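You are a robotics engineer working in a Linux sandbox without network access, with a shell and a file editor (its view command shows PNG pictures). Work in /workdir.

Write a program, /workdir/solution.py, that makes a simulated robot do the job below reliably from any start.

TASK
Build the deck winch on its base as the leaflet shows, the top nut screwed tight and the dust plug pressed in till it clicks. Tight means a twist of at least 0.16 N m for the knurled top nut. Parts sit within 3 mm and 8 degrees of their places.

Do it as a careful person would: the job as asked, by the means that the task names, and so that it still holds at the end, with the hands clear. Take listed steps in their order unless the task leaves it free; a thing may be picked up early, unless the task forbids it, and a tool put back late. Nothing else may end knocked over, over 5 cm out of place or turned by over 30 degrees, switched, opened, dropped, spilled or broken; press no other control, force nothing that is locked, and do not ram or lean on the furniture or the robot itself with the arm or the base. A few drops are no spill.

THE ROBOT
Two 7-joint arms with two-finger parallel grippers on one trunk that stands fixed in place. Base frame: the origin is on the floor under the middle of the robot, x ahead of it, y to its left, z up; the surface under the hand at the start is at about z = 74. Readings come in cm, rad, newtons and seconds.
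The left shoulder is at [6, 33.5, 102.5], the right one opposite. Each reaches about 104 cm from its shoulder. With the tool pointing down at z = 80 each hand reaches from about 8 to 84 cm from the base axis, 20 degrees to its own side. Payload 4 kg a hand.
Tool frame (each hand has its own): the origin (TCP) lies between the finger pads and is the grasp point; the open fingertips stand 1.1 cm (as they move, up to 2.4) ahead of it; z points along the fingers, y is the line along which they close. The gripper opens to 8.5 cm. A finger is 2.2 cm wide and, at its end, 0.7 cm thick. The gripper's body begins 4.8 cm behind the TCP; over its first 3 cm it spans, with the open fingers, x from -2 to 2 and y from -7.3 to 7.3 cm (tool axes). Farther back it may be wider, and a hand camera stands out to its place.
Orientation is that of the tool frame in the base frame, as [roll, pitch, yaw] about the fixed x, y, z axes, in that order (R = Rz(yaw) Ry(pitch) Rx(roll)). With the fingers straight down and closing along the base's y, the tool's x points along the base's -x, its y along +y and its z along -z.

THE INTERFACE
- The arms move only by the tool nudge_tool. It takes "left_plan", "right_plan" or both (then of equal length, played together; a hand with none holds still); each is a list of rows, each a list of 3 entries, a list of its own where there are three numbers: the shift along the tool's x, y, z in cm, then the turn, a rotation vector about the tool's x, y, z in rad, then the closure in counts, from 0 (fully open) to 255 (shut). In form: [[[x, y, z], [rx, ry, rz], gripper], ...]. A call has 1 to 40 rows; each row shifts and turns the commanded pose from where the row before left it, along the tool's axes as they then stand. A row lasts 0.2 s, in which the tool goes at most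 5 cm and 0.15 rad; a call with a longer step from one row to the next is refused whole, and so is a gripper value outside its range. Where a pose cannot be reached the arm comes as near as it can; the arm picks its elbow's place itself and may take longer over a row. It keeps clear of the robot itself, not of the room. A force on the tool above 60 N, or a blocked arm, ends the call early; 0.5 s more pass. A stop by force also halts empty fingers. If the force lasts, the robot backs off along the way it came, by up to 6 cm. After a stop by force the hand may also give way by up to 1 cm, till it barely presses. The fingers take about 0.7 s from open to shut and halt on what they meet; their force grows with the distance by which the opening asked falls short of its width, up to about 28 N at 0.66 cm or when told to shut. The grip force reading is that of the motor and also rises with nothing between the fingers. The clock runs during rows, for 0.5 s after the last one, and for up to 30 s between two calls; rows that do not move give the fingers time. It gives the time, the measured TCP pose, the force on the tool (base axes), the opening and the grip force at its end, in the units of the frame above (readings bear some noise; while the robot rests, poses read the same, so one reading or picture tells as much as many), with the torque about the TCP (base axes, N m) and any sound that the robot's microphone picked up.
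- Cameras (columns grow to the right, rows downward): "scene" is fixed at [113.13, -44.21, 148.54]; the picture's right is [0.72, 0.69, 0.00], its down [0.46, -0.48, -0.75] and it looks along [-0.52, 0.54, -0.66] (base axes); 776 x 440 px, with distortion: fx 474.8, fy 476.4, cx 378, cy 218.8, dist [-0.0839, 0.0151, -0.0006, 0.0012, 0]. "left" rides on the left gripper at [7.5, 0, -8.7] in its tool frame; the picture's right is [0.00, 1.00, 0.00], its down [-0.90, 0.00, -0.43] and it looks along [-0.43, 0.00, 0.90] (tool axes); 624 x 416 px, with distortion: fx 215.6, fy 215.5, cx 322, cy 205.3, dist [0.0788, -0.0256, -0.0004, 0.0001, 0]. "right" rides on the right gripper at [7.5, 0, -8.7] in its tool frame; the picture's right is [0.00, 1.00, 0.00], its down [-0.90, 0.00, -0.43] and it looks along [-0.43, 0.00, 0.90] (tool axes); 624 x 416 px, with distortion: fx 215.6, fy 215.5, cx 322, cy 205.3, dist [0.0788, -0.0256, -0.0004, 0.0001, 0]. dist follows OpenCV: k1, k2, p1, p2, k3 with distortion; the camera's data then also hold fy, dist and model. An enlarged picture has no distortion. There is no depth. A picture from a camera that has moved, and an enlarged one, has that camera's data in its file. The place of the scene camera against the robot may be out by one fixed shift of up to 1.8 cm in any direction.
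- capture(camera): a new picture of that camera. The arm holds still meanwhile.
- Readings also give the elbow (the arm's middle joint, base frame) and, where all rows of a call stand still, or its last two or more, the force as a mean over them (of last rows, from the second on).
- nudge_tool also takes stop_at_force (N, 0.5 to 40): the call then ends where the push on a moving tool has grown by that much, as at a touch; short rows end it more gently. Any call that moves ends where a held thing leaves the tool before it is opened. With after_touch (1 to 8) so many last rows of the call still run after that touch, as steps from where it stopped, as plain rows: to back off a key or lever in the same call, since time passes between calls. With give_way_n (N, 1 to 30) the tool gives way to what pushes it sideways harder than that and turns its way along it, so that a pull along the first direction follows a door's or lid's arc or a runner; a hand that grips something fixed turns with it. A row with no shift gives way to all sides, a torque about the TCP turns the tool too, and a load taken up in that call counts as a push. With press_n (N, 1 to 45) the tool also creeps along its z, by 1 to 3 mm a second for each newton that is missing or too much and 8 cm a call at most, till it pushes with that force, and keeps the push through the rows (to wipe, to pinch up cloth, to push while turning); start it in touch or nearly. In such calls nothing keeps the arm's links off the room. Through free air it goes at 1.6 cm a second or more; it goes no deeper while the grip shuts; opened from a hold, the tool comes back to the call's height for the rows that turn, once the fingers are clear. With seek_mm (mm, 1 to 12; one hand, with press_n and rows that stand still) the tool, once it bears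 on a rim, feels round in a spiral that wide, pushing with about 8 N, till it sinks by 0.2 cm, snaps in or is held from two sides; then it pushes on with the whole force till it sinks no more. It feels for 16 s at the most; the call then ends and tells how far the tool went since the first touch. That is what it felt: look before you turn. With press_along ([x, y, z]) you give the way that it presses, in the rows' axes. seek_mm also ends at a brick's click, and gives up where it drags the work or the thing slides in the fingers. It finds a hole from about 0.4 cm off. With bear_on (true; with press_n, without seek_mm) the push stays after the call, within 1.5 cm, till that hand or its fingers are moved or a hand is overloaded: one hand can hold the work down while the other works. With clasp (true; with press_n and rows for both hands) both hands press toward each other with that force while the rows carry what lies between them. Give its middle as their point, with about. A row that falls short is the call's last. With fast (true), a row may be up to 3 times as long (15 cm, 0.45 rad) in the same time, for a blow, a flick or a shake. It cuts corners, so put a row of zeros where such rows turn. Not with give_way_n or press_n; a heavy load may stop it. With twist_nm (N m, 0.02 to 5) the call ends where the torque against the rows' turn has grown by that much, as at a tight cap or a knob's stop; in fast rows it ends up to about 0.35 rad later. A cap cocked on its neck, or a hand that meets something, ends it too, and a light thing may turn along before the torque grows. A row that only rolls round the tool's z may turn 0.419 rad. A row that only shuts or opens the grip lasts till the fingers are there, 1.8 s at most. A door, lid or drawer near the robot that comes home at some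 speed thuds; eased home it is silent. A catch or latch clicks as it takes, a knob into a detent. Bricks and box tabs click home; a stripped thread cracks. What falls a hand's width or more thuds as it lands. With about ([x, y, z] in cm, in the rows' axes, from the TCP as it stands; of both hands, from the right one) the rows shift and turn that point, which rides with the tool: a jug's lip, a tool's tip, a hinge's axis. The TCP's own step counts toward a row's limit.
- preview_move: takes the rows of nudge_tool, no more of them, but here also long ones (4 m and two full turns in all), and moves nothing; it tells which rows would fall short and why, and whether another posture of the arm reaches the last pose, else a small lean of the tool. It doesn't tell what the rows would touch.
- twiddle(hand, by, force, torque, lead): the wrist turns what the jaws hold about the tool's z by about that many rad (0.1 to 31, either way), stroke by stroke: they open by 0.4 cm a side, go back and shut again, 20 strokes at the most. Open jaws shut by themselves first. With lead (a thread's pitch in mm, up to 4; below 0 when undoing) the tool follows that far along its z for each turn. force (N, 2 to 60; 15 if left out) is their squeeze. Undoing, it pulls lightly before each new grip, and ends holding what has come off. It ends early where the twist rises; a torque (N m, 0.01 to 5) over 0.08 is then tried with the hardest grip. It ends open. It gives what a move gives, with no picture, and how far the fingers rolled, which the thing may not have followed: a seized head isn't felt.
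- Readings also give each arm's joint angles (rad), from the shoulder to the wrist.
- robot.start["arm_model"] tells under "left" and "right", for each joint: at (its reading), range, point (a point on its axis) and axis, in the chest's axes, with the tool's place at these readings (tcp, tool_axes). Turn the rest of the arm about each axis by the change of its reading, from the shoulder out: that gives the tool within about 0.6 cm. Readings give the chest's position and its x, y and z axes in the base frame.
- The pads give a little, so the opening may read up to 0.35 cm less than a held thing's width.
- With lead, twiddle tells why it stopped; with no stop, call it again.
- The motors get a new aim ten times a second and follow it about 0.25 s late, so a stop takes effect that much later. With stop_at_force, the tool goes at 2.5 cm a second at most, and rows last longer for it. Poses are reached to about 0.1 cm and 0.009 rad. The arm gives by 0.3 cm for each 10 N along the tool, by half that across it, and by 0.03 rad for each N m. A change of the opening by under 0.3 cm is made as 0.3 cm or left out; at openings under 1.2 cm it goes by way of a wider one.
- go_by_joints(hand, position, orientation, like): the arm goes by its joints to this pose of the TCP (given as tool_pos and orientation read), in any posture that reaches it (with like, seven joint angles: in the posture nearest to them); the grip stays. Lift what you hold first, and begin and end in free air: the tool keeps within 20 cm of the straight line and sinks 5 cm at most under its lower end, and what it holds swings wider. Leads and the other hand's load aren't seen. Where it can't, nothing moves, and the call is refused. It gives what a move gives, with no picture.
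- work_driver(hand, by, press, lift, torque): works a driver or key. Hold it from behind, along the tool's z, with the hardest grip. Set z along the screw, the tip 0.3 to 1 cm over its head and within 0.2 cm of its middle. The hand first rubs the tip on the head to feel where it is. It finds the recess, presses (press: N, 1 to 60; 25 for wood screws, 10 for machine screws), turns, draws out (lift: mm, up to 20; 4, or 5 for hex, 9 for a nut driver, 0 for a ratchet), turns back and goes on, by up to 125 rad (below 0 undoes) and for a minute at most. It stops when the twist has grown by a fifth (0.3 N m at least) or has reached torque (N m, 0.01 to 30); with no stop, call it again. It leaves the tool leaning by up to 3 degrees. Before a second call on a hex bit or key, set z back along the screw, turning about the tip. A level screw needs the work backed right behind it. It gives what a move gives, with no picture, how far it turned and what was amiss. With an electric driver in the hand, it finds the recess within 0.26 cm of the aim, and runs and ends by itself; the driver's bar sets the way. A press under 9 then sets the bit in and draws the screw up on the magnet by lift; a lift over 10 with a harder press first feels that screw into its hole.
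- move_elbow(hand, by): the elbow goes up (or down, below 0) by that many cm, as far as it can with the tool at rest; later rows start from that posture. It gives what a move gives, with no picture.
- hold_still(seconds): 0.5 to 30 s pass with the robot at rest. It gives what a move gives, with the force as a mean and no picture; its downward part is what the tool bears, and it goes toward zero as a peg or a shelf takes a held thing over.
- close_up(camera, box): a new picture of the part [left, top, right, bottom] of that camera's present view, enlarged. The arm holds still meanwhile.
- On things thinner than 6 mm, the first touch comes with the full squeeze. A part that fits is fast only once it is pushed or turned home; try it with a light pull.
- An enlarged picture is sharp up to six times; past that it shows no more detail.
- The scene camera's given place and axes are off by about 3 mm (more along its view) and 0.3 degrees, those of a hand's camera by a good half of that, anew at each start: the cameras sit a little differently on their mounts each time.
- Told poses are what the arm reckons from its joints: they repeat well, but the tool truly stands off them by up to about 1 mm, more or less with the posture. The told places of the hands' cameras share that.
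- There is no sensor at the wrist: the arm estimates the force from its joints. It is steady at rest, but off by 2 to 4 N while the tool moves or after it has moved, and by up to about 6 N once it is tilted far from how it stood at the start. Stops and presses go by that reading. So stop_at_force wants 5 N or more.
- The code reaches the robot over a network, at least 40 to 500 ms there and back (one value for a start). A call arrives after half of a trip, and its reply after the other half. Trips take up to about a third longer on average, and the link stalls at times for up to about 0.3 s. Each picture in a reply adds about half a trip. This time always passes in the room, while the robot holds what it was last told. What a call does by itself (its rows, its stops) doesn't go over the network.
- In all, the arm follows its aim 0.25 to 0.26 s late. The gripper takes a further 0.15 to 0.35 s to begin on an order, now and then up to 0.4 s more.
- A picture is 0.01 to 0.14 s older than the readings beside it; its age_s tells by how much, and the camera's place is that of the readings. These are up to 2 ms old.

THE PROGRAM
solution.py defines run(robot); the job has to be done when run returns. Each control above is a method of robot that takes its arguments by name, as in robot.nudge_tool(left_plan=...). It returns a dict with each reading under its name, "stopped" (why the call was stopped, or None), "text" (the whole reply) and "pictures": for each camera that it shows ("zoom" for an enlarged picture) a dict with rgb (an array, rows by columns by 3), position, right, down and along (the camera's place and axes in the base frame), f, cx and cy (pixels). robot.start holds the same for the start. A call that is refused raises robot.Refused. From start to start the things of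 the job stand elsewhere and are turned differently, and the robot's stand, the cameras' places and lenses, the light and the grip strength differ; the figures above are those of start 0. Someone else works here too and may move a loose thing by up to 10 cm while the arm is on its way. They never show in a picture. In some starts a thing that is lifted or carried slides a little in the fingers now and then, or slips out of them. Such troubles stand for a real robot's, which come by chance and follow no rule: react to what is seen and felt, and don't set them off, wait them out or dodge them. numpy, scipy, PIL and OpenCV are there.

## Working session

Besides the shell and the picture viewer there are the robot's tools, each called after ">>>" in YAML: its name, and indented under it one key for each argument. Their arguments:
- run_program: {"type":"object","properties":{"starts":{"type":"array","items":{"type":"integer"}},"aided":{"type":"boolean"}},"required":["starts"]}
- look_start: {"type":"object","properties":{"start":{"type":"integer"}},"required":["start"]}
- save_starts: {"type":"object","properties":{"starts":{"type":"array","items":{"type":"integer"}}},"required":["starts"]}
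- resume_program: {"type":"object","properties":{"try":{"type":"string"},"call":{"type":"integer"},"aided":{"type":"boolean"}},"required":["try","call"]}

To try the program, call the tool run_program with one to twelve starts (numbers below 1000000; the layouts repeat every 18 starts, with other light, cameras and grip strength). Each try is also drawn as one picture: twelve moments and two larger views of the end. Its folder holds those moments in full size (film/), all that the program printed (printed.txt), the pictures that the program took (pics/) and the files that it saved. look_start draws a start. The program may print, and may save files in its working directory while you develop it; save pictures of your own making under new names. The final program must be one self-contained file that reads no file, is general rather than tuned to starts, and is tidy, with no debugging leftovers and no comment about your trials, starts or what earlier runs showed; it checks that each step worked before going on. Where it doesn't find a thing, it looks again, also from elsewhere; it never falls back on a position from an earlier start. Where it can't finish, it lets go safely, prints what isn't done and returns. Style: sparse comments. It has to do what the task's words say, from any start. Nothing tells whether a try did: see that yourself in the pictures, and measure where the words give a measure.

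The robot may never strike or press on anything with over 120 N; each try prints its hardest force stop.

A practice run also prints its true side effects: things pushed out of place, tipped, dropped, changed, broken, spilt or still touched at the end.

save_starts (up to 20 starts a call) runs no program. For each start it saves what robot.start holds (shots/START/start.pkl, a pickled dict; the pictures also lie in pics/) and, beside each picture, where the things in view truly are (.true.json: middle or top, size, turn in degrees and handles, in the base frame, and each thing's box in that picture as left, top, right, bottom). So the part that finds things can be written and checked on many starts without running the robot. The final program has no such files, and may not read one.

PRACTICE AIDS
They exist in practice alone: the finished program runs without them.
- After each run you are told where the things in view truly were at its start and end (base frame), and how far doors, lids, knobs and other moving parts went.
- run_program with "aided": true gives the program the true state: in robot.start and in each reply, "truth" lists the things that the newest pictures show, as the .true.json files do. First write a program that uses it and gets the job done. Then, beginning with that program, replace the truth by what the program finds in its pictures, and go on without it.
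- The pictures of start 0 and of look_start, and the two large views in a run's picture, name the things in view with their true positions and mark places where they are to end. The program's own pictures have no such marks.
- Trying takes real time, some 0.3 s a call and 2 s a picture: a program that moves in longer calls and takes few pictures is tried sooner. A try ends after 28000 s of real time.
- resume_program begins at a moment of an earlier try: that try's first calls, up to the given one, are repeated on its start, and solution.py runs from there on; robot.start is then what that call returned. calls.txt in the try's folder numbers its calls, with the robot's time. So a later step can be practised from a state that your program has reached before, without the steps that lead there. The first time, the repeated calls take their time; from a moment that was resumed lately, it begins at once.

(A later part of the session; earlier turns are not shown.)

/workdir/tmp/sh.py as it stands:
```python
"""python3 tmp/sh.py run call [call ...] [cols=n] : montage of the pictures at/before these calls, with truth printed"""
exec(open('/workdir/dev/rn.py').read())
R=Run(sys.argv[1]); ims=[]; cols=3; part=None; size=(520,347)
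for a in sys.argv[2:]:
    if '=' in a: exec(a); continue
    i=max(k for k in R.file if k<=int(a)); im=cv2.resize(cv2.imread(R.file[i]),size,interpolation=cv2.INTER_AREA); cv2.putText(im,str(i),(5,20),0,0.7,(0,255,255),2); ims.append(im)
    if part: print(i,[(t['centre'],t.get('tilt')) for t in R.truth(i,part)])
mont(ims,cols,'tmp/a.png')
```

>>> run_program:
  starts: [68,69,70,71,72,73,74,75]
  aided: true

```text
start 68: the program ran to its end; ended at 2969 s after 867 calls; force stops 0; side effects: none; picture: runs/029_start68/film.png
truly, at the start (base frame, cm): gear pin middle [69.7, -27.9, 75.2], turned 33.0 degrees; winch gear middle [64.9, -8.7, 74.6], turned 158.0 degrees; roller bearing middle [91.3, -6.2, 74.9], turned -15.0 degrees; gear pin middle [63.7, 20.5, 75.2], turned 100.0 degrees; winch gear middle [82.2, 9.4, 74.6], turned -157.0 degrees; roller bearing middle [52.0, 0.4, 74.9], turned -118.0 degrees; thrust washer middle [66.0, -18.0, 75.0], turned 90.0 degrees; bearing spacer middle [58.6, -19.6, 74.6], turned 159.0 degrees; winch drum middle [59.7, 40.0, 77.5], turned -115.0 degrees; drive shaft middle [66.3, 26.6, 77.2], turned -7.0 degrees; knurled top nut middle [54.6, 7.8, 74.7], turned 51.0 degrees; dust plug middle [62.4, 1.4, 74.9], turned 146.0 degrees; winch leaflet middle [37.6, 16.3, 87.3], turned 89.0 degrees; glove box middle [29.0, -38.0, 77.0], turned 93.0 degrees
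truly, at the end (base frame, cm): winch drum middle [68.2, 12.0, 80.3], turned -159.0 degrees; drive shaft middle [68.0, 12.0, 83.0], turned 38.0 degrees; knurled top nut middle [68.0, 12.0, 84.5], turned 69.0 degrees; dust plug middle [68.0, 12.0, 86.3], turned -18.0 degrees; glove box middle [29.0, -38.0, 77.0], turned 93.0 degrees; screw box middle [29.0, 64.0, 76.9], turned 84.0 degrees; winch leaflet middle [37.6, 16.3, 87.3], turned 89.0 degrees; screw box middle [29.0, -76.0, 76.5], turned 95.0 degrees
Trouble: induced drop.
Trouble: the bearing spacer is not to be seen.
Trouble: the bearing spacer is not to be seen.
Trouble: induced drop.
Trouble: the drive shaft left the fingers.
Trouble: induced drop.
Trouble: the top nut is not down tight.
Trouble: the top nut is not down tight.
Trouble: the top nut is not down tight.
SKIPPED top nut
Trouble: induced drop.
The winch is built.

start 69: the program ran to its end; ended at 3194 s after 1152 calls; force stops 0; side effects: winch bearing on the floor; picture: runs/029_start69/film.png
truly, at the start (base frame, cm): gear pin middle [61.2, 19.7, 75.2], turned -12.0 degrees; winch gear middle [66.7, 4.7, 74.6], turned -111.0 degrees; roller bearing middle [67.3, 24.9, 74.9], turned 15.0 degrees; gear pin middle [46.4, -10.4, 75.2], turned -13.0 degrees; winch gear middle [72.0, -16.1, 74.6], turned 170.0 degrees; roller bearing middle [53.2, -7.1, 74.9], turned -163.0 degrees; thrust washer middle [59.0, 12.9, 75.0], turned -91.0 degrees; bearing spacer middle [68.2, -23.8, 74.6], turned -109.0 degrees; winch drum middle [60.5, -43.3, 77.5], turned -3.0 degrees; drive shaft middle [48.5, -18.1, 77.2], turned -161.0 degrees; knurled top nut middle [41.3, -19.4, 74.7], turned -128.0 degrees; dust plug middle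 [42.1, -4.6, 74.9], turned 94.0 degrees
truly, at the end (base frame, cm): winch drum middle [57.0, -17.0, 80.3], turned -15.0 degrees; drive shaft middle [57.0, -17.0, 83.0], turned -162.0 degrees; knurled top nut middle [57.0, -17.0, 84.6], turned -161.0 degrees; dust plug middle [57.0, -17.0, 86.3], turned 87.0 degrees
Trouble: induced drop.
Trouble: induced drop.
Trouble: induced drop.
Trouble: the roller bearing is not to be seen.
Trouble: the roller bearing is not to be seen.
SKIPPED roller bearing
Trouble: the bearing spacer is not to be seen.
Trouble: the bearing spacer is not to be seen.
Trouble: the bearing spacer is not to be seen.
SKIPPED bearing spacer
Trouble: the roller bearing left the fingers.
Trouble: the roller bearing is not to be seen.
Trouble: the roller bearing is not to be seen.
Trouble: the roller bearing is not to be seen.
SKIPPED roller bearing
Trouble: induced drop.
Trouble: the top nut left the fingers.
Trouble: induced drop.
The winch is built.

start 70: the program ran to its end; ended at 2419 s after 781 calls; force stops 0; side effects: none; picture: runs/029_start70/film.png
truly, at the start (base frame, cm): gear pin middle [68.9, 22.4, 75.2], turned 88.0 degrees; winch gear middle [76.7, 7.8, 74.6], turned -179.0 degrees; roller bearing middle [56.8, -21.5, 74.9], turned 174.0 degrees; gear pin middle [51.9, -26.0, 75.2], turned 4.0 degrees; winch gear middle [79.5, 1.2, 74.6], turned 169.0 degrees; roller bearing middle [81.2, -27.7, 74.9], turned -32.0 degrees; thrust washer middle [66.0, -23.0, 75.0], turned 90.0 degrees; bearing spacer middle [57.5, -10.1, 74.6], turned 6.0 degrees; winch drum middle [59.1, 40.8, 77.5], turned -28.0 degrees; drive shaft middle [58.9, 5.9, 77.2], turned -33.0 degrees; knurled top nut middle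 [46.9, 26.5, 74.7], turned 10.0 degrees; dust plug middle [51.8, 12.3, 74.9], turned -130.0 degrees; winch leaflet middle [36.3, -4.6, 87.3], turned 91.0 degrees; glove box middle [29.0, -43.0, 77.0], turned 93.0 degrees
truly, at the end (base frame, cm): roller bearing middle [68.0, 7.0, 82.6], turned -51.0 degrees; winch drum middle [68.1, 7.0, 80.3], turned -55.0 degrees; drive shaft middle [68.0, 7.0, 83.0], turned 6.0 degrees; knurled top nut middle [68.0, 6.9, 84.5], turned 180.0 degrees; dust plug middle [68.0, 7.0, 86.3], turned -140.0 degrees; glove box middle [29.0, -43.0, 77.0], turned 93.0 degrees; screw box middle [29.0, 59.0, 76.9], turned 84.0 degrees
Trouble: the gear left the fingers.
Trouble: induced drop.
Trouble: induced drop.
Trouble: induced drop.
Trouble: the drum cannot be taken.
Trouble: induced drop.
Trouble: induced drop.
Trouble: the top nut is not to be seen.
Trouble: the top nut is not down tight.
Trouble: the top nut is not down tight.
Trouble: the top nut is not down tight.
SKIPPED top nut
Trouble: induced drop.
The winch is built.

start 71: the program ran to its end; ended at 1357 s after 528 calls; force stops 0; side effects: none; picture: runs/029_start71/film.png
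truly, at the start (base frame, cm): gear pin middle [45.8, 18.4, 75.2], turned -141.0 degrees; winch gear middle [74.9, 21.0, 74.6], turned -115.0 degrees; roller bearing middle [58.6, 13.7, 74.9], turned 155.0 degrees; gear pin middle [40.9, 10.9, 75.2], turned 31.0 degrees; winch gear middle [43.4, -4.6, 74.6], turned 42.0 degrees; roller bearing middle [71.8, 1.4, 74.9], turned 149.0 degrees; thrust washer middle [59.0, 23.0, 75.0], turned -90.0 degrees; bearing spacer middle [62.1, 31.0, 74.6], turned 59.0 degrees; winch drum middle [63.9, -31.4, 77.5], turned 38.0 degrees; drive shaft middle [61.2, -21.2, 77.2], turned -92.0 degrees; knurled top nut middle [71.6, -8.4, 74.7], turned 73.0 degrees; dust plug middle [65.4, 9.4, 74.9], turned -30.0 degrees
truly, at the end (base frame, cm): winch drum middle [57.0, -7.0, 80.3], turned -76.0 degrees; drive shaft middle [57.0, -7.0, 83.0], turned -38.0 degrees; knurled top nut middle [57.0, -7.0, 84.6], turned 43.0 degrees; dust plug middle [57.0, -7.0, 86.3], turned 102.0 degrees
Trouble: induced drop.
Trouble: induced drop.
Trouble: induced drop.
Trouble: induced drop.
Trouble: induced drop.
The winch is built.

start 72: the program ran to its end; ended at 2590 s after 925 calls; force stops 0; side effects: winch washer on the floor; picture: runs/029_start72/film.png
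truly, at the start (base frame, cm): gear pin middle [60.4, 13.0, 75.2], turned 134.0 degrees; winch gear middle [56.1, 4.2, 74.6], turned 3.0 degrees; roller bearing middle [92.2, 3.6, 74.9], turned 159.0 degrees; gear pin middle [65.9, -9.6, 75.2], turned -78.0 degrees; winch gear middle [60.9, -10.7, 74.6], turned 66.0 degrees; roller bearing middle [56.8, 20.1, 74.9], turned -126.0 degrees; thrust washer middle [66.0, -18.0, 75.0], turned 90.0 degrees; bearing spacer middle [82.9, -14.0, 74.6], turned 80.0 degrees; winch drum middle [59.7, 45.2, 77.5], turned -123.0 degrees; drive shaft middle [76.1, 14.3, 77.2], turned 97.0 degrees; knurled top nut middle [71.4, 23.0, 74.7], turned 117.0 degrees; dust plug middle [53.4, -0.5, 74.9], turned -100.0 degrees; winch leaflet middle [34.4, 7.4, 87.3], turned 83.0 degrees; glove box middle [29.0, -38.0, 77.0], turned 93.0 degrees
truly, at the end (base frame, cm): winch drum middle [68.0, 12.0, 80.2], turned -124.0 degrees; drive shaft middle [68.0, 12.0, 83.0], turned -97.0 degrees; knurled top nut middle [68.0, 12.0, 84.6], turned 118.0 degrees; dust plug middle [68.0, 12.0, 86.3], turned -148.0 degrees; glove box middle [29.0, -38.0, 77.0], turned 93.0 degrees; screw box middle [29.0, 64.0, 76.9], turned 84.0 degrees; screw box middle [29.0, -76.0, 76.5], turned 95.0 degrees
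Trouble: induced drop.
Trouble: induced drop.
Trouble: the thrust washer is not to be seen.
Trouble: the thrust washer is not to be seen.
SKIPPED thrust washer
Trouble: the bearing spacer is not to be seen.
Trouble: the bearing spacer is not to be seen.
Trouble: the bearing spacer is not to be seen.
SKIPPED bearing spacer
Trouble: induced drop.
Trouble: induced drop.
The winch is built.

start 73: the program ran to its end; ended at 1326 s after 520 calls; force stops 0; side effects: winch spacer on the floor; picture: runs/029_start73/film.png
truly, at the start (base frame, cm): gear pin middle [67.4, 7.1, 75.2], turned -122.0 degrees; winch gear middle [66.3, -15.3, 74.6], turned -136.0 degrees; roller bearing middle [71.8, 28.9, 74.9], turned -172.0 degrees; gear pin middle [49.4, -5.2, 75.2], turned -32.0 degrees; winch gear middle [72.5, 5.5, 74.6], turned -144.0 degrees; roller bearing middle [68.0, -5.7, 74.9], turned -160.0 degrees; thrust washer middle [59.0, 23.0, 75.0], turned -90.0 degrees; bearing spacer middle [45.4, -15.6, 74.6], turned 53.0 degrees; winch drum middle [57.9, -34.4, 77.5], turned 55.0 degrees; drive shaft middle [57.8, -20.2, 77.2], turned -118.0 degrees; knurled top nut middle [62.5, 10.2, 74.7], turned 99.0 degrees; dust plug middle [44.5, -5.8, 74.9], turned -7.0 degrees
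truly, at the end (base frame, cm): winch drum middle [57.0, -7.0, 80.3], turned 55.0 degrees; drive shaft middle [57.0, -7.0, 83.0], turned -117.0 degrees; knurled top nut middle [57.0, -7.0, 84.6], turned 100.0 degrees; dust plug middle [57.0, -7.0, 86.3], turned 11.0 degrees
Trouble: induced drop.
Trouble: the bearing spacer is not to be seen.
Trouble: the bearing spacer is not to be seen.
SKIPPED bearing spacer
Trouble: induced drop.
The winch is built.

start 74: the program ran to its end; ended at 1557 s after 583 calls; force stops 0; side effects: winch plug on the floor; picture: runs/029_start74/film.png
truly, at the start (base frame, cm): gear pin middle [65.7, 4.5, 75.2], turned 113.0 degrees; winch gear middle [51.1, 18.4, 74.6], turned 5.0 degrees; roller bearing middle [51.7, -6.2, 74.9], turned 152.0 degrees; gear pin middle [69.7, 1.7, 75.2], turned -19.0 degrees; winch gear middle [61.3, -4.8, 74.6], turned -159.0 degrees; roller bearing middle [54.5, 6.6, 74.9], turned -34.0 degrees; thrust washer middle [65.9, -18.0, 75.0], turned 86.0 degrees; bearing spacer middle [66.4, -11.8, 74.6], turned -27.0 degrees; winch drum middle [59.9, 45.7, 77.5], turned -65.0 degrees; drive shaft middle [76.4, 9.6, 77.2], turned -165.0 degrees; knurled top nut middle [65.9, 22.0, 74.7], turned -178.0 degrees; dust plug middle [82.2, -5.6, 74.9], turned 77.0 degrees; winch leaflet middle [37.5, 19.2, 87.3], turned 92.0 degrees; glove box middle [29.0, -38.0, 77.0], turned 93.0 degrees
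truly, at the end (base frame, cm): winch drum middle [68.1, 11.9, 80.3], turned -65.0 degrees; drive shaft middle [68.0, 12.0, 83.0], turned -164.0 degrees; knurled top nut middle [68.0, 12.0, 84.6], turned -177.0 degrees; glove box middle [29.0, -38.0, 77.0], turned 93.0 degrees; screw box middle [29.0, 64.0, 76.9], turned 84.0 degrees; winch leaflet middle [37.5, 19.2, 87.3], turned 92.0 degrees; screw box middle [29.0, -76.0, 76.5], turned 95.0 degrees
Trouble: induced drop.
Trouble: the jaws did not get the bearing spacer.
Trouble: induced drop.
Trouble: the dust plug is not to be seen.
Trouble: the dust plug is not to be seen.
SKIPPED dust plug
Trouble: the dust plug did not click.
Trouble: the dust plug did not click.
SKIPPED dust plug
The winch is built.

start 75: the program ran to its end; ended at 1029 s after 465 calls; force stops 0; side effects: none; picture: runs/029_start75/film.png
truly, at the start (base frame, cm): gear pin middle [51.8, -15.3, 75.2], turned 14.0 degrees; winch gear middle [68.8, 7.8, 74.6], turned -125.0 degrees; roller bearing middle [65.5, 30.0, 74.9], turned 155.0 degrees; gear pin middle [49.1, 6.8, 75.2], turned -148.0 degrees; winch gear middle [76.1, 15.9, 74.6], turned -163.0 degrees; roller bearing middle [42.6, 7.4, 74.9], turned 135.0 degrees; thrust washer middle [64.0, 18.0, 75.0], turned -90.0 degrees; bearing spacer middle [71.0, -0.8, 74.6], turned 2.0 degrees; winch drum middle [64.9, -41.9, 77.5], turned 173.0 degrees; drive shaft middle [69.9, -7.7, 77.2], turned -49.0 degrees; knurled top nut middle [51.7, -9.2, 74.7], turned -114.0 degrees; dust plug middle [74.1, 26.3, 74.9], turned -78.0 degrees
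truly, at the end (base frame, cm): winch drum middle [62.1, -12.0, 80.3], turned 180.0 degrees; drive shaft middle [62.0, -12.0, 83.0], turned -49.0 degrees; knurled top nut middle [62.0, -12.0, 84.6], turned -130.0 degrees; dust plug middle [62.0, -12.0, 86.3], turned -119.0 degrees
Trouble: induced drop.
Trouble: induced drop.
Trouble: induced drop.
Trouble: induced drop.
The winch is built.
```

```bash
cd /workdir; for s in 68 70; do echo == $s; grep -n "DROP\|TROUBLE\|twiddle\|SKIP\|check\|top nut" runs/029_start$s/notes.txt | cut -c1-220 | tail -45; done
```

```text
== 68
77:[217]  check [-0.17  0.1  -0.2 ] 0.66 0.49
81:[227] TROUBLE the bearing spacer is not to be seen [68.06 11.98 81.16]
82:[255] survey [('drum', [59.7, 40.1, 74.1]), ('top nut', [54.7, 7.9, 74.1]), ('roller bearing', [91.3, -6.0, 74.1]), ('dust plug', [62.4, 1.6, 74.1]), ('drive shaft', [66.3, 26.6, 74.1])]
115:[328] TROUBLE the bearing spacer is not to be seen [68.06 11.98 76.76]
116:[356] survey [('drum', [59.7, 40.1, 74.1]), ('top nut', [54.7, 7.9, 74.1]), ('roller bearing', [91.4, -6.1, 74.1]), ('dust plug', [62.3, 1.6, 74.1]), ('drive shaft', [66.3, 26.6, 74.1])]
158:[445]  check [-0.12  0.05 -0.14] 0.53 0.57
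163:[457] DROP drive shaft from [-1.11  9.93  4.31] tip -1.09
164:[458] TROUBLE induced drop [67.12 16.52 93.54]
165:[486] survey [('drum', [59.7, 40.1, 74.1]), ('top nut', [54.6, 7.9, 74.1]), ('dust plug', [62.4, 1.5, 74.1])]
173:[501] TROUBLE the drive shaft left the fingers [65.93 28.44 78.37]
174:[530] survey [('drum', [59.7, 40.1, 74.1]), ('top nut', [54.7, 7.9, 74.1]), ('dust plug', [62.3, 1.6, 74.1])]
187:[556]  check [ 0.   -0.02  0.04] 0.64 0.28
195:[572]  check [ 0.02  0.1  -0.03] 0.73 0.75
196:[572] take top nut left [54.68  7.86 74.76] cost 0.99 grip [0.   0.   2.45] 0.00 pick [180.   0.] put [68.06 11.98 87.  ] [180.   0.] direct
200:[582] DROP top nut from [-1.37 -0.44 13.25] tip -1.26
201:[583] TROUBLE induced drop [67.93 12.01 89.75]
207:[619] identify top nut at [68. 12. 77.] -> 0.08 [66.96 11.24 85.94] 52 true [((66.9, 11.2, 85.9), 52)]
208:[625] identify top nut at [68. 12. 85.] -> 0.05 [67.78 11.73 85.32] 6 true [((66.9, 11.2, 85.9), 52)]
211:[632] identify top nut at [62. 18. 76.] -> 0.01 [64.86 16.92 77.81] 90 true [((66.9, 11.2, 85.9), 52)]
214:[639] identify top nut at [62.  6. 76.] -> 0.21 [64.67  3.73 75.64] 25 true [((64.6, 3.7, 75.6), 152)]
215:[639] take top nut left [64.67  3.73 75.64] cost 6.89 grip [1.33 0.   2.54] 24.00 pick [83.8  -1.06] put [68.06 13.31 87.1 ] [90. 24.] direct
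222:[655]  check [-0.01  0.09 -0.19] 0.35 0.61
223:[660]  twiddle 0.38 None [67.96 12.01 87.07  0.04  0.  ] None
224:[661]  twiddle 0.76 None [67.97 12.01 87.02  0.6   0.01] None
225:[662]   * twiddle the grip shut on nothing {}
226:[662]  twiddle 1.09 the grip shut on nothing [68.09 12.03 87.64  3.05  0.01] None
227:[663]  twiddle 1.47 None [67.98 12.07 87.7   0.48 -0.  ] None
228:[664]  twiddle 1.85 None [67.93 12.03 87.78  1.04  0.01] None
229:[665] TROUBLE the top nut is not down tight None
231:[697]  twiddle 2.23 None [67.97 12.04 86.42  0.04 -0.01] None
232:[698]  twiddle 2.62 None [68.   12.03 86.47  0.61  0.01] None
233:[699]  twiddle 3.00 None [68.07 11.96 86.5   1.18 -0.  ] None
234:[700]  twiddle 3.38 None [68.01 11.96 86.52  1.75 -0.01] None
235:[701]  twiddle 3.76 None [68.03 11.96 86.66  2.31 -0.02] None
236:[702] TROUBLE the top nut is not down tight None
238:[734]  twiddle 4.14 None [68.   11.99 86.55  0.05 -0.  ] None
239:[735]  twiddle 4.53 None [67.99 12.01 86.68  0.61  0.  ] None
240:[736]  twiddle 4.91 None [68.02 11.98 86.77  1.18  0.  ] None
241:[737]  twiddle 5.29 None [67.98 12.03 86.76  1.75 -0.01] None
242:[738]  twiddle 5.67 None [68.04 12.   86.87  2.32 -0.02] None
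243:[739] TROUBLE the top nut is not down tight None
244:[739] SKIPPED top nut
276:[808] DROP dust plug from [-4.2  -6.45 11.7 ] tip 13.82
277:[809] TROUBLE induced drop [66.08 10.57 90.42]
290:[865]  check [-0.11  0.1  -0.19] 0.77 0.77
== 70
110:[335] DROP drive shaft from [-0.02 -0.05 11.88] tip 15.28
111:[336] TROUBLE induced drop [67.69  6.79 93.68]
112:[364] survey [('drum', [59.1, 40.8, 74.1]), ('top nut', [46.9, 26.2, 74.1]), ('dust plug', [51.8, 12.1, 74.1])]
133:[404]  check [-0.06  0.09 -0.02] 0.63 0.24
139:[414] TROUBLE the drum cannot be taken None
140:[442] survey [('drum', [51.0, 36.7, 74.1]), ('top nut', [46.8, 26.3, 74.1]), ('dust plug', [51.7, 12.1, 74.1])]
145:[451] DROP drum from [-12.49  20.07   4.32] tip 8.02
146:[452] TROUBLE induced drop [59.15 22.68 84.74]
147:[480] survey [('top nut', [46.8, 26.2, 74.1]), ('dust plug', [51.7, 12.1, 74.1])]
158:[503]  check [ 0.02  0.08 -0.04] 0.70 0.74
159:[503] take top nut left [46.83 26.22 74.79] cost 1.26 grip [0.35 0.   2.54] 12.00 pick [90. 12.] put [67.94  7.26 87.12] [105.  12.] direct
163:[513] DROP top nut from [-1.26  1.02 13.35] tip 4.19
164:[514] TROUBLE induced drop [67.93  7.31 89.97]
165:[542] survey [('top nut', [48.0, 4.7, 74.1]), ('dust plug', [51.7, 12.1, 74.1])]
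166:[542] take top nut left [47.96  4.71 74.79] cost 2.67 grip [-0.35  0.    2.54] -12.00 pick [180. -12.] put [68.03  7.27 87.12] [270. -12.] direct
174:[553] identify top nut at [48.  5. 75.] -> 0.17 [47.97  4.87 74.79] 0 true [((48.0, 4.9, 74.7), 180)]
175:[553] take top nut left [47.97  4.87 74.79] cost 5.38 grip [0.   0.   2.45] 0.00 pick [180.   0.] put [68.03  6.92 87.04] [180.   0.] direct
185:[576]  check [-0.27  0.09 -0.03] 0.17 0.40
186:[576] TROUBLE the top nut is not to be seen [68.03  6.92 85.29]
189:[611] identify top nut at [68.  7. 77.] -> 0.16 [67.96  6.89 85.53] 6 true [((68.0, 7.0, 84.5), 180)]
190:[616]   * twiddle the grip shut on nothing {}
191:[616]  twiddle 0.19 the grip shut on nothing [67.98  6.97 87.6   2.97  0.01] None
192:[617]  twiddle 0.57 None [68.03  6.98 87.69  0.39  0.  ] None
193:[618]  twiddle 0.95 None [67.92  6.97 87.78  0.95  0.02] None
194:[619]  twiddle 1.34 None [67.89  7.05 87.99  1.51  0.02] None
195:[620]  twiddle 1.72 None [67.98  7.03 88.1   2.08  0.01] None
196:[621] TROUBLE the top nut is not down tight None
198:[653]  twiddle 2.10 None [67.92  6.98 86.48 -0.23 -0.01] None
199:[654]  twiddle 2.48 None [67.98  6.95 86.69  0.33  0.  ] None
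200:[655]  twiddle 2.86 None [67.9   6.92 86.93  0.9   0.02] None
201:[656]   * twiddle the grip shut on nothing {}
202:[656]  twiddle 3.20 the grip shut on nothing [68.09  7.03 87.64  3.    0.01] None
203:[657]  twiddle 3.58 None [67.87  7.02 87.79  0.42  0.01] None
204:[658] TROUBLE the top nut is not down tight None
206:[690]  twiddle 3.96 None [67.94  7.04 86.5  -0.22 -0.  ] None
207:[691]  twiddle 4.34 None [67.94  7.   86.62  0.35  0.01] None
208:[692]  twiddle 4.73 None [67.89  6.96 86.78  0.91  0.01] None
209:[693]  twiddle 5.11 None [67.95  6.98 87.09  1.47  0.03] None
210:[694]   * twiddle the grip shut on nothing {}
211:[694]  twiddle 5.16 the grip shut on nothing [68.11  7.04 87.65  2.87  0.02] None
212:[695] TROUBLE the top nut is not down tight None
213:[695] SKIPPED top nut
218:[706] DROP dust plug from [-14.83   4.98   2.11] tip -3.76
219:[707] TROUBLE induced drop [57.55 10.66 83.36]
243:[778]  check [-0.07  0.07 -0.17] 0.74 0.78
```

```bash
cd /workdir; grep -n "^NUT\|^PLUG\|^SPACER\|^WASHER\|^BEARING\|^GEAR\|^PIN\|^DRUM\|^SHAFT" -A3 dev/p1_shapes.py | cut -c1-170 | head -60; sed -n 66,157p runs/029_start68/notes.txt | cut -c1-200 | grep -v "elbow"
```

```text
179:PIN = Part("gear pin", [(0, 0), (0.3, 0), (0.4, 0.1), (0.4, 2.4), (0.3, 2.5), (0, 2.5)],
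180-           None, "bare", (2.5, 0, 0.33), (0.8, 1.2, 2.4, 1.2), True)
181:GEAR = Part("gear", [(0.43, 0), (1.16, 0), (1.16, 1.2), (0.43, 1.2)],
182-            [(0.43, 1.2), (0.43, 1.2), (1.16, 1.2), (1.4, 1.2), (0.43, 0)],
183-            "brass", (1.2, 0.5, 1.2), (2.8, 0.25, 1.2, 0.25), True)
184:WASHER = Part("thrust washer", ring(1.25, 2.2, 0.4, 0.08), None,
185-              "red", (0.4, 1.3, 2.15), (4.4, 0.04, 0.36, -0.33), True)
186:BEARING = Part("roller bearing", ring(1.25, 1.8, 1.8, 0.12), None,
187-               "black", (1.8, 1.3, 1.75), (3.6, 0.35, 1.7, 0.35), True)
188:SPACER = Part("bearing spacer", ring(1.25, 1.75, 1.2, 0.08), None,
189-              "white", (1.2, 1.3, 1.7), (3.5, 0.25, 1.15, 0.25), True)
190:SHAFT = Part("drive shaft", [(0, 0), (0.7, 0), (0.7, 5.0), (1.1, 5.0), (1.1, 6.4), (0.6, 6.4), (0.6, 5.4), (0, 5.4)],
191-             [(0.64, 0), (0.7, 0.06), (1.1, 5.0), (1.1, 6.34), (1.04, 6.4), (0.6, 6.4)],
192-             "bare", (6.4, 0.65, 1.05), (2.2, 5.2, 6.35, 5.2), lying=(85.4,))
193:DRUM = Part("drum", [(4.8, 0), (5.3, 0), (5.3, 1.5), (5.0, 2.1), (2.5, 3.5), (2.5, 5.1), (2.9, 5.6), (2.9, 6.87),
194-                     (2.82, 6.95), (1.87, 6.95), (1.87, 2), (4.8, 1.5)],
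195-            [(1.87, 6.95), (2.82, 6.95), (2.9, 6.87), (5.0, 2.1)],
196-            "bare", (2.1, 3.4, 4.8), (5.8, 5.6, 6.85, 4.5), lying=(114,))
197:NUT = Part("top nut", [(1.225, 0), (2.0, 0), (2.2, 0.2), (2.2, 1.2), (2.0, 1.4), (1.225, 1.4)],
198-           None, "brass", (1.4, 1.3, 2.0), (4.5, 0.25, 1.2, 0.25), True)
199:PLUG = Part("dust plug", [(0, 0), (0.55, 0), (0.55, 1.0), (1.25, 1.0), (1.25, 1.68), (1.13, 1.8), (0, 1.8)],
200-            [(1.25, 1.0), (1.25, 1.68), (1.13, 1.8), (0.55, 0)],
201-            "black", (1.8, 0, 1.2), (2.5, 1.0, 1.7, 0.7), lying=(50, 90))
202-COUNTS = {DRUM: 1, NUT: 1, WASHER: 1, BEARING: 2, SPACER: 1, GEAR: 2, PLUG: 1, SHAFT: 1, PIN: 2}
[193]  hold [-0.02 -0.    0.01] 0.66 0.48 0.48
[193]  base [-0.03  0.08 -0.07] 0.46
[195]  sink [ 0.05 -0.01  0.08] False [0.6, -0.4, 6.4] 3.60
[198]  check [0.   0.07 0.01] 0.49 0.26
[198] take bearing spacer right [ 58.38 -19.82  74.66] cost 2.99 grip [0.42 0.   2.66] 24.00 pick [-135.   24.] put [67.76 11.68 83.22] [-135.   24.] direct
[203]  look [0.15 0.32 0.  ] 1.56 0.59
[206]  down [-0.02 -0.    0.05 -0.   -0.01] False [-0.4, -1.5, 0.0] deeper 0
[207]  shut 3.49 [-0.02 -0.    0.07 -0.   -0.01] [0.1, -1.5, 0.1]
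[212]  hold [ 0.01 -0.02 -0.15] -0.01 0.67 0.67
[212]  base [-0.19  0.14 -0.1 ] 0.41
[214]  sink [-0.   -0.06 -0.1 ] False [1.0, -3.7, 3.8] 3.49
[217]  check [-0.17  0.1  -0.2 ] 0.66 0.49
[227] identify bearing spacer at [68. 12. 81.] -> 0.07 [67.97 12.07 81.16] 0 true [((68.0, 12.0, 81.1), 0)]
[227] TROUBLE the bearing spacer is not to be seen [68.06 11.98 81.16]
[255] survey [('drum', [59.7, 40.1, 74.1]), ('top nut', [54.7, 7.9, 74.1]), ('roller bearing', [91.3, -6.0, 74.1]), ('dust plug', [62.4, 1.6, 74.1]), ('drive shaft', [66.3, 26.6, 74.1])]
[262] identify bearing spacer at [68. 12. 77.] -> 0.07 [67.97 12.08 81.16] 0 true [((68.0, 12.0, 81.1), 0)]
[270] identify bearing spacer at [74. 18. 76.] -> 0.00 [74.37 12.84 76.58] 88 true [((68.0, 12.0, 81.1), 0)]
[276] identify bearing spacer at [62.  6. 76.] -> 0.00 [67.71  7.43 78.38] 61 true [((68.0, 12.0, 81.1), 0)]
[284] identify bearing spacer at [62. 18. 76.] -> 0.00 [67.97 16.08 78.61] 46 true [((68.0, 12.0, 81.1), 0)]
[291] identify bearing spacer at [74.  6. 76.] -> 0.00 [73.72 -3.56 74.66] 0 true [((68.0, 12.0, 81.1), 0)]
[299] identify bearing spacer at [78. 12. 75.] -> 0.00 None None true [((68.0, 12.0, 81.1), 0)]
[306] identify bearing spacer at [58. 12. 75.] -> 0.00 [64.31  6.94 78.43] 89 true [((68.0, 12.0, 81.1), 0)]
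[312] identify bearing spacer at [58. 27. 75.] -> 0.01 [60.49 35.34 78.12] 90 true [((68.0, 12.0, 81.1), 0)]
[321] identify bearing spacer at [ 75. -10.  75.] -> 0.00 [74.32 -2.29 75.81] 90 true [((68.0, 12.0, 81.1), 0)]
[328] identify bearing spacer at [ 66. -18.  75.] -> 0.00 [ 64.88 -17.98  75.81] 90 true [((68.0, 12.0, 81.1), 0)]
[328] TROUBLE the bearing spacer is not to be seen [68.06 11.98 76.76]
[356] survey [('drum', [59.7, 40.1, 74.1]), ('top nut', [54.7, 7.9, 74.1]), ('roller bearing', [91.4, -6.1, 74.1]), ('dust plug', [62.3, 1.6, 74.1]), ('drive shaft', [66.3, 26.6, 74.1])]
[363] identify bearing spacer at [68. 12. 77.] -> 0.10 [67.94 12.09 81.13] 1 true [((68.0, 12.0, 81.1), 0)]
[371] identify bearing spacer at [74. 18. 76.] -> 0.00 [74.3  13.5  77.31] 90 true [((68.0, 12.0, 81.1), 0)]
[378] identify bearing spacer at [62.  6. 76.] -> 0.00 [68.26  7.43 78.36] 61 true [((68.0, 12.0, 81.1), 0)]
[386] identify bearing spacer at [62. 18. 76.] -> 0.00 [61.81 13.02 77.31] 90 true [((68.0, 12.0, 81.1), 0)]
[393] identify bearing spacer at [74.  6. 76.] -> 0.00 [73.91 -1.36 75.88] 71 true [((68.0, 12.0, 81.1), 0)]
[401] identify bearing spacer at [78. 12. 75.] -> 0.00 None None true [((68.0, 12.0, 81.1), 0)]
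[407] identify bearing spacer at [58. 12. 75.] -> 0.00 [64.42  6.52 78.12] 76 true [((68.0, 12.0, 81.1), 0)]
[414] identify bearing spacer at [58. 27. 75.] -> 0.02 [60.3  35.67 78.56] 64 true [((68.0, 12.0, 81.1), 0)]
[423] identify bearing spacer at [ 75. -10.  75.] -> 0.00 [74.35 -2.9  75.81] 90 true [((68.0, 12.0, 81.1), 0)]
[430] identify bearing spacer at [ 66. -18.  75.] -> 0.00 [ 64.88 -18.    75.81] 90 true [((68.0, 12.0, 81.1), 0)]
[430] take roller bearing right [91.37 -6.09 74.96] cost 3.24 grip [1.12 0.   2.51] 48.00 pick [-165.   48.] put [66.98 11.69 84.27] [-165.   48.] direct
[432]  look [-0.11 -0.06  0.  ] 0.67 0.53
[434]  down [ 0.02  0.06 -0.01 -0.   -0.01] False [-1.2, -1.9, -1.8] deeper 0
[435]  shut 3.60 [-0.01  0.04  0.03 -0.   -0.01] [-1.9, -1.8, -2.3]
[440]  hold [ 0.01 -0.01 -0.13] 0.10 0.52 0.52
[440]  base [-0.14  0.08 -0.01] 0.41
[442]  sink [ 0.02 -0.02 -0.1 ] False [-0.6, -2.8, 2.3] 3.60
```

```bash
cd /workdir; for s in 69 70 71 72 73 74 75; do echo == $s; grep "DROP\|TROUBLE\|SKIP\|thud" runs/029_start$s/notes.txt | cut -c1-150; done
```

```text
== 69
[96] DROP gear from [ 9.94 12.82  2.63] tip -14.63
[97] TROUBLE induced drop [ 66.92 -11.33  79.41]
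[153] DROP thrust washer from [ 2.29 29.92  7.69] tip 5.05
[154] TROUBLE induced drop [57.47  7.4  82.99]
[218] DROP roller bearing from [-1.35  3.99 12.04] tip 6.60
[219] TROUBLE induced drop [ 56.82 -17.01  88.76]
[220]   * nudge_tool None {'heard': 'thud'}
[324] TROUBLE the roller bearing is not to be seen [ 56.91 -17.06  76.74]
[432] TROUBLE the roller bearing is not to be seen [ 56.91 -17.06  76.74]
[432] SKIPPED roller bearing
[457] TROUBLE the bearing spacer is not to be seen [ 56.91 -17.06  81.14]
[561] TROUBLE the bearing spacer is not to be seen [ 56.91 -17.06  76.74]
[666] TROUBLE the bearing spacer is not to be seen [ 56.91 -17.06  76.74]
[666] SKIPPED bearing spacer
[677] TROUBLE the roller bearing left the fingers [63.04  8.8  79.04]
[729] TROUBLE the roller bearing is not to be seen [ 56.91 -17.06  82.64]
[840] TROUBLE the roller bearing is not to be seen [ 56.91 -17.06  76.74]
[954] TROUBLE the roller bearing is not to be seen [ 56.91 -17.06  76.74]
[954] SKIPPED roller bearing
[981] DROP drum from [ 1.43 -7.99 13.6 ] tip -10.33
[982] TROUBLE induced drop [ 57.24 -18.87  93.99]
[1043] TROUBLE the top nut left the fingers [ 50.39 -18.09  88.9 ]
[1104] DROP dust plug from [-13.7   11.59   2.21] tip -6.72
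[1105] TROUBLE induced drop [46.97 -8.73 79.82]
== 70
[108] TROUBLE the gear left the fingers [70.52 -1.75 80.26]
[172] DROP gear from [-3.58 -7.73  3.94] tip 10.73
[173] TROUBLE induced drop [67.99  0.4  82.23]
[244] DROP roller bearing from [-3.4  -8.6   6.92] tip -4.91
[245] TROUBLE induced drop [66.49  3.2  88.77]
[335] DROP drive shaft from [-0.02 -0.05 11.88] tip 15.28
[336] TROUBLE induced drop [67.69  6.79 93.68]
[414] TROUBLE the drum cannot be taken None
[451] DROP drum from [-12.49  20.07   4.32] tip 8.02
[452] TROUBLE induced drop [59.15 22.68 84.74]
[513] DROP top nut from [-1.26  1.02 13.35] tip 4.19
[514] TROUBLE induced drop [67.93  7.31 89.97]
[576] TROUBLE the top nut is not to be seen [68.03  6.92 85.29]
[621] TROUBLE the top nut is not down tight None
[658] TROUBLE the top nut is not down tight None
[695] TROUBLE the top nut is not down tight None
[695] SKIPPED top nut
[706] DROP dust plug from [-14.83   4.98   2.11] tip -3.76
[707] TROUBLE induced drop [57.55 10.66 83.36]
== 71
[78] DROP gear from [-10.23   2.5    3.27] tip -16.83
[79] TROUBLE induced drop [51.75 -1.85 81.72]
[169] DROP roller bearing from [ 0.4   5.16 11.79] tip -16.84
[170] TROUBLE induced drop [56.97 -6.92 88.54]
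[259] DROP drive shaft from [-0.59  0.22 12.58] tip 16.36
[260] TROUBLE induced drop [56.81 -6.96 93.86]
[369] DROP drum from [ 3.51 -9.55 11.05] tip 9.51
[370]   * nudge_tool None {'heard': 'thud'}
[370] TROUBLE induced drop [ 58.37 -12.11  93.82]
[450] DROP dust plug from [ 7.75 15.04  2.05] tip -3.71
[451] TROUBLE induced drop [62.45  3.93 80.97]
== 72
[87] DROP gear from [-5.37  8.26  2.98] tip -11.53
[88] TROUBLE induced drop [67.99 18.61 82.37]
[165] DROP thrust washer from [ 0.12  0.38 12.4 ] tip 11.49
[166] TROUBLE induced drop [67.83 11.66 88.44]
[167]   * nudge_tool None {'heard': 'thud, thud'}
[267] TROUBLE the thrust washer is not to be seen [68.01 12.   76.74]
[367] TROUBLE the thrust washer is not to be seen [68.01 12.   76.74]
[367] SKIPPED thrust washer
[419] TROUBLE the bearing spacer is not to be seen [68.01 12.   81.14]
[532] TROUBLE the bearing spacer is not to be seen [68.01 12.   76.74]
[637] TROUBLE the bearing spacer is not to be seen [68.01 12.   76.74]
[637] SKIPPED bearing spacer
[664] DROP drive shaft from [5.77 1.65 8.  ] tip -13.48
[665] TROUBLE induced drop [69.95 12.8  93.65]
[839] DROP dust plug from [-9.2  -8.62  3.54] tip 12.92
[840] TROUBLE induced drop [61.67  6.87 88.09]
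== 73
[164] DROP bearing spacer from [-4.71 -4.26 12.03] tip -15.00
[165] TROUBLE induced drop [55.78 -8.02 88.73]
[166]   * nudge_tool None {'heard': 'thud, thud'}
[270] TROUBLE the bearing spacer is not to be seen [57.02 -7.03 76.68]
[376] TROUBLE the bearing spacer is not to be seen [57.02 -7.03 76.68]
[376] SKIPPED bearing spacer
[463] DROP dust plug from [-12.43   1.2    2.08] tip -3.89
[464] TROUBLE induced drop [48.69 -6.31 86.06]
== 74
[100] DROP gear from [-1.91 -9.7   3.93] tip 9.00
[101] TROUBLE induced drop [68.    5.45 82.05]
[190] TROUBLE the jaws did not get the bearing spacer [ 66.44 -11.78  74.63]
[316] DROP dust plug from [ 3.   -3.26 13.98] tip 17.13
[317]   * nudge_tool None {'heard': 'thud'}
[317] TROUBLE induced drop [67.36 12.43 91.14]
[318]   * nudge_tool None {'heard': 'thud, thud'}
[427] TROUBLE the dust plug is not to be seen [68.01 12.04 76.73]
[537] TROUBLE the dust plug is not to be seen [68.01 12.04 76.73]
[537] SKIPPED dust plug
[545] TROUBLE the dust plug did not click None
[580] TROUBLE the dust plug did not click None
[580] SKIPPED dust plug
== 75
[87] DROP gear from [0.04 7.02 5.5 ] tip 15.39
[88] TROUBLE induced drop [61.96 -5.45 82.46]
[163] DROP thrust washer from [ 1.77 26.28  2.25] tip -3.46
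[164] TROUBLE induced drop [63.09  8.77 78.38]
[302] DROP drum from [  2.31 -19.49   4.07] tip -4.45
[303] TROUBLE induced drop [ 63.29 -26.04  86.4 ]
[381] DROP dust plug from [10.97 32.24  2.6 ] tip 14.66
[382] TROUBLE induced drop [70.47 15.56 79.62]
```

```bash
cd /workdir; for s in 68 69 70 71 72 73 75; do echo == $s; grep -A40 "DROP dust" runs/029_start$s/notes.txt | grep "identify\|take\|set down\|press" | cut -c1-190; done; sed -n 134,140p runs/029_start70/notes.txt | cut -c1-200;  sed -n 165,190p runs/029_start70/notes.txt | cut -c1-200; python3 tmp/sh.py 029_start70 545 549 551 553 555 576
```

```text
== 68
[837] take dust plug left [ 63.6  -10.7   74.96] cost 2.35 grip [0.4  0.   3.19] 12.00 pick [135.  12.] put [67.77 12.26 88.7 ] [135.  12.] direct
[847] identify dust plug at [ 64. -11.  75.] -> 0.22 [ 63.47 -11.11  75.06] 50 true [((63.4, -11.1, 74.9), 50)]
[847] take dust plug right [ 63.47 -11.11  75.06] cost 3.19 grip [0.99 0.   3.03] 41.00 pick [-111.65   -9.  ] put [67.8  11.02 88.54] [-105.   41.] direct
== 69
[1134] take dust plug right [43.83 -5.87 74.94] cost 1.30 grip [0.   0.   3.11] 0.00 pick [-60.   0.] put [ 56.91 -17.06  88.6 ] [-60.   0.] direct
[1147]  press [ 56.88 -17.02  88.6   -1.05  -0.  ] [-1.9, -0.8, 1.1] snap
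== 70
[736] take dust plug left [53.33 15.7  74.99] cost 1.55 grip [0.4  0.   3.19] 12.00 pick [105.  12.] put [67.93  7.3  88.73] [105.  12.] direct
[746] identify dust plug at [53. 16. 75.] -> 0.38 [53.81 15.75 74.99] 180 true [((53.8, 15.8, 74.9), 180)]
[746] take dust plug left [53.81 15.75 74.99] cost 10.58 grip [-1.43  0.   -0.4 ] -120.00 pick [135.  60.] put [53.6   3.1  76.77] [ 90. -30.] 
[759]  set down [ 0.05  0.04 -0.11] [-1.3, 0.9, 5.1]
[761] take dust plug left [53.65  4.44 75.34] cost 3.33 grip [1.48 0.   2.87] 60.00 pick [270. -30.] put [66.98  5.87 88.41] [225.  60.] direct
[775]  press [66.77  5.79 88.22  3.94  1.05] [-0.3, -1.1, 0.8] snap
== 71
[480] take dust plug left [64.81 10.88 74.89] cost 1.87 grip [0.4  0.   3.19] 12.00 pick [75. 12.] put [57.   -6.58 88.64] [75. 12.] direct
[489] identify dust plug at [65. 11. 75.] -> 0.44 [64.73 10.73 74.89] 180 true [((64.7, 10.7, 74.9), 180)]
[489] take dust plug left [64.73 10.73 74.89] cost 6.81 grip [-1.43  0.   -0.4 ] -120.00 pick [195.  60.] put [42.6  -1.1  76.67] [ 90. -30.] 
[502]  set down [ 0.03 -0.06  0.01] [-2.2, -0.3, 5.3]
[504] take dust plug right [42.63  0.14 75.24] cost 3.14 grip [1.48 0.   2.87] 60.00 pick [-90. -30.] put [56.89 -8.44 88.32] [-90.  60.] direct
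[523]  press [56.82 -8.5  88.36 -1.57  1.04] [0.7, -3.4, 2.6] snap
== 72
[868] take dust plug left [62.38  2.49 74.94] cost 1.82 grip [0.4  0.   3.19] 12.00 pick [90. 12.] put [68.01 12.4  88.68] [90. 12.] direct
[878] identify dust plug at [62.  2. 75.] -> 0.43 [63.    2.28 74.94] 180 true [((63.0, 2.3, 74.9), 180)]
[878] take dust plug right [63.    2.28 74.94] cost 7.93 grip [-1.43  0.   -0.4 ] -120.00 pick [-90.  60.] put [50.   -4.5  76.72] [-90. -30.] 
[892]  set down [-0.07  0.04 -0.04] [1.2, -2.3, 1.2]
[894] take dust plug right [49.93 -5.76 75.29] cost 3.84 grip [-1.48  0.    2.87] -60.00 pick [-90.  30.] put [66.58 12.38 88.36] [-15. -60.] direct
[904] identify dust plug at [50. -6. 75.] -> 0.23 [49.86 -5.82 75.29] 90 true [((49.9, -5.9, 75.3), 90)]
[904] take dust plug right [49.86 -5.82 75.29] cost 5.12 grip [1.48 0.   2.87] 60.00 pick [-269.53  -30.  ] put [66.58 12.38 88.36] [-195.   60.] direct
[917]  press [66.56 12.44 88.37 -3.41  1.05] [1.2, -2.5, -1.4] snap
== 73
[492] take dust plug right [44.55 -5.2  74.88] cost 1.30 grip [0.   0.   3.11] 0.00 pick [-60.   0.] put [57.02 -7.03 88.54] [-60.   0.] direct
[502] identify dust plug at [45. -5. 75.] -> 0.29 [44.86 -5.31 74.98] 50 true [((44.8, -5.3, 74.9), 49)]
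[502] take dust plug right [44.86 -5.31 74.98] cost 3.28 grip [0.   0.   3.11] 0.00 pick [-247.05   50.  ] put [57.02 -7.03 88.54] [-240.    0.] direct
[515]  press [57.08 -7.06 88.51 -4.19 -0.01] [0.8, -1.7, 1.0] snap
== 75
[411] take dust plug left [73.71 18.85 74.95] cost 2.68 grip [0.4  0.   3.19] 12.00 pick [135.  12.] put [ 61.69 -11.71  88.7 ] [135.  12.] direct
[419] identify dust plug at [74. 19. 75.] -> 0.22 [73.47 19.05 75.06] 49 true [((73.5, 19.0, 74.9), 49)]
[419] take dust plug left [73.47 19.05 75.06] cost 7.47 grip [-1.48  0.    2.87] -60.00 pick [307.   -10.94] put [ 61.97 -10.51  88.38] [270. -60.] direct
[460]  press [ 62.08 -10.24  88.27   4.71  -1.06] [-0.7, 0.8, -1.5] snap
[404] take drum left [59.15 40.79 77.56] cost 0.64 grip [-0.04  0.    6.55] 12.00 pick [195.  12.] put [68.07  6.93 83.44] [195.  12.] direct
[407]  look [-0.65 -0.81  0.  ] 2.18 0.05
[410]   * move_elbow None {'left hand out of reach, approached as far as the arm can': 'row 1'}
[410] elbow left 9.13 [-0.57  0.57 -0.27  1.87 -0.41  0.48  1.24]
[414] identify drum at [59. 41. 78.] -> 0.14 [51.89 36.31 77.56] 180 true [((51.0, 36.8, 77.5), 0)]
[414] TROUBLE the drum cannot be taken None
[442] survey [('drum', [51.0, 36.7, 74.1]), ('top nut', [46.8, 26.3, 74.1]), ('dust plug', [51.7, 12.1, 74.1])]
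[542] survey [('top nut', [48.0, 4.7, 74.1]), ('dust plug', [51.7, 12.1, 74.1])]
[542] take top nut left [47.96  4.71 74.79] cost 2.67 grip [-0.35  0.    2.54] -12.00 pick [180. -12.] put [68.03  7.27 87.12] [270. -12.] direct
[544]  look [-0.01  0.14  0.  ] 0.61 0.31
[547]   * move_elbow None {'left hand out of reach, approached as far as the arm can': 'row 1'}
[547] elbow left 2.15 [ 0.25  0.75 -0.03  1.55 -0.48  1.    2.12]
[550]   * move_elbow None {'left hand out of reach, approached as far as the arm can': 'row 1'}
[550] elbow left 15.72 [ 0.85  0.78  0.41  1.44 -0.27  1.06  0.64]
[553]   * move_elbow None {'left hand out of reach, approached as far as the arm can': 'row 1'}
[553] elbow left 12.23 [ 0.72  0.69  0.35  1.6  -0.39  0.92 -1.25]
[553] identify top nut at [48.  5. 75.] -> 0.17 [47.97  4.87 74.79] 0 true [((48.0, 4.9, 74.7), 180)]
[553] take top nut left [47.97  4.87 74.79] cost 5.38 grip [0.   0.   2.45] 0.00 pick [180.   0.] put [68.03  6.92 87.04] [180.   0.] direct
[555]  look [ 0.   -0.01  0.  ] 2.14 0.30
[557]  down [-0.    0.01  0.04 -0.    0.  ] False [-0.3, 0.9, -0.3] deeper 0
[558]  shut 4.44 [ 0.01  0.01  0.07 -0.    0.  ] [-0.4, 1.0, -0.2]
[563]  hold [-0.49  0.01  0.55] 0.08 0.35 0.35
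[563]  base [0.1 0.1 0. ] 0.48
[566]  sink [-0.02  0.02  2.09] True [-0.8, -0.3, -0.9] 4.41
[569]  hold [ 0.33 -0.   -0.12] 7.36 0.27 0.24
[569]  base [ 0.1   0.11 -0.02] 0.43
[573]  sink [ 0.   -0.05 -0.35] False [-1.9, -1.7, -4.0] 4.35
[576]  check [-0.27  0.09 -0.03] 0.17 0.40
[576] TROUBLE the top nut is not to be seen [68.03  6.92 85.29]
[576] BACK OFF left [68.36  7.07 88.74  3.14 -0.12] (array([ 42.  ,  47.  , 106.  ,   1.05,   0.  ]),)
[605] survey [('dust plug', [51.7, 12.1, 74.1])]
[611] identify top nut at [68.  7. 77.] -> 0.16 [67.96  6.89 85.53] 6 true [((68.0, 7.0, 84.5), 180)]
[616]   * twiddle the grip shut on nothing {}
```

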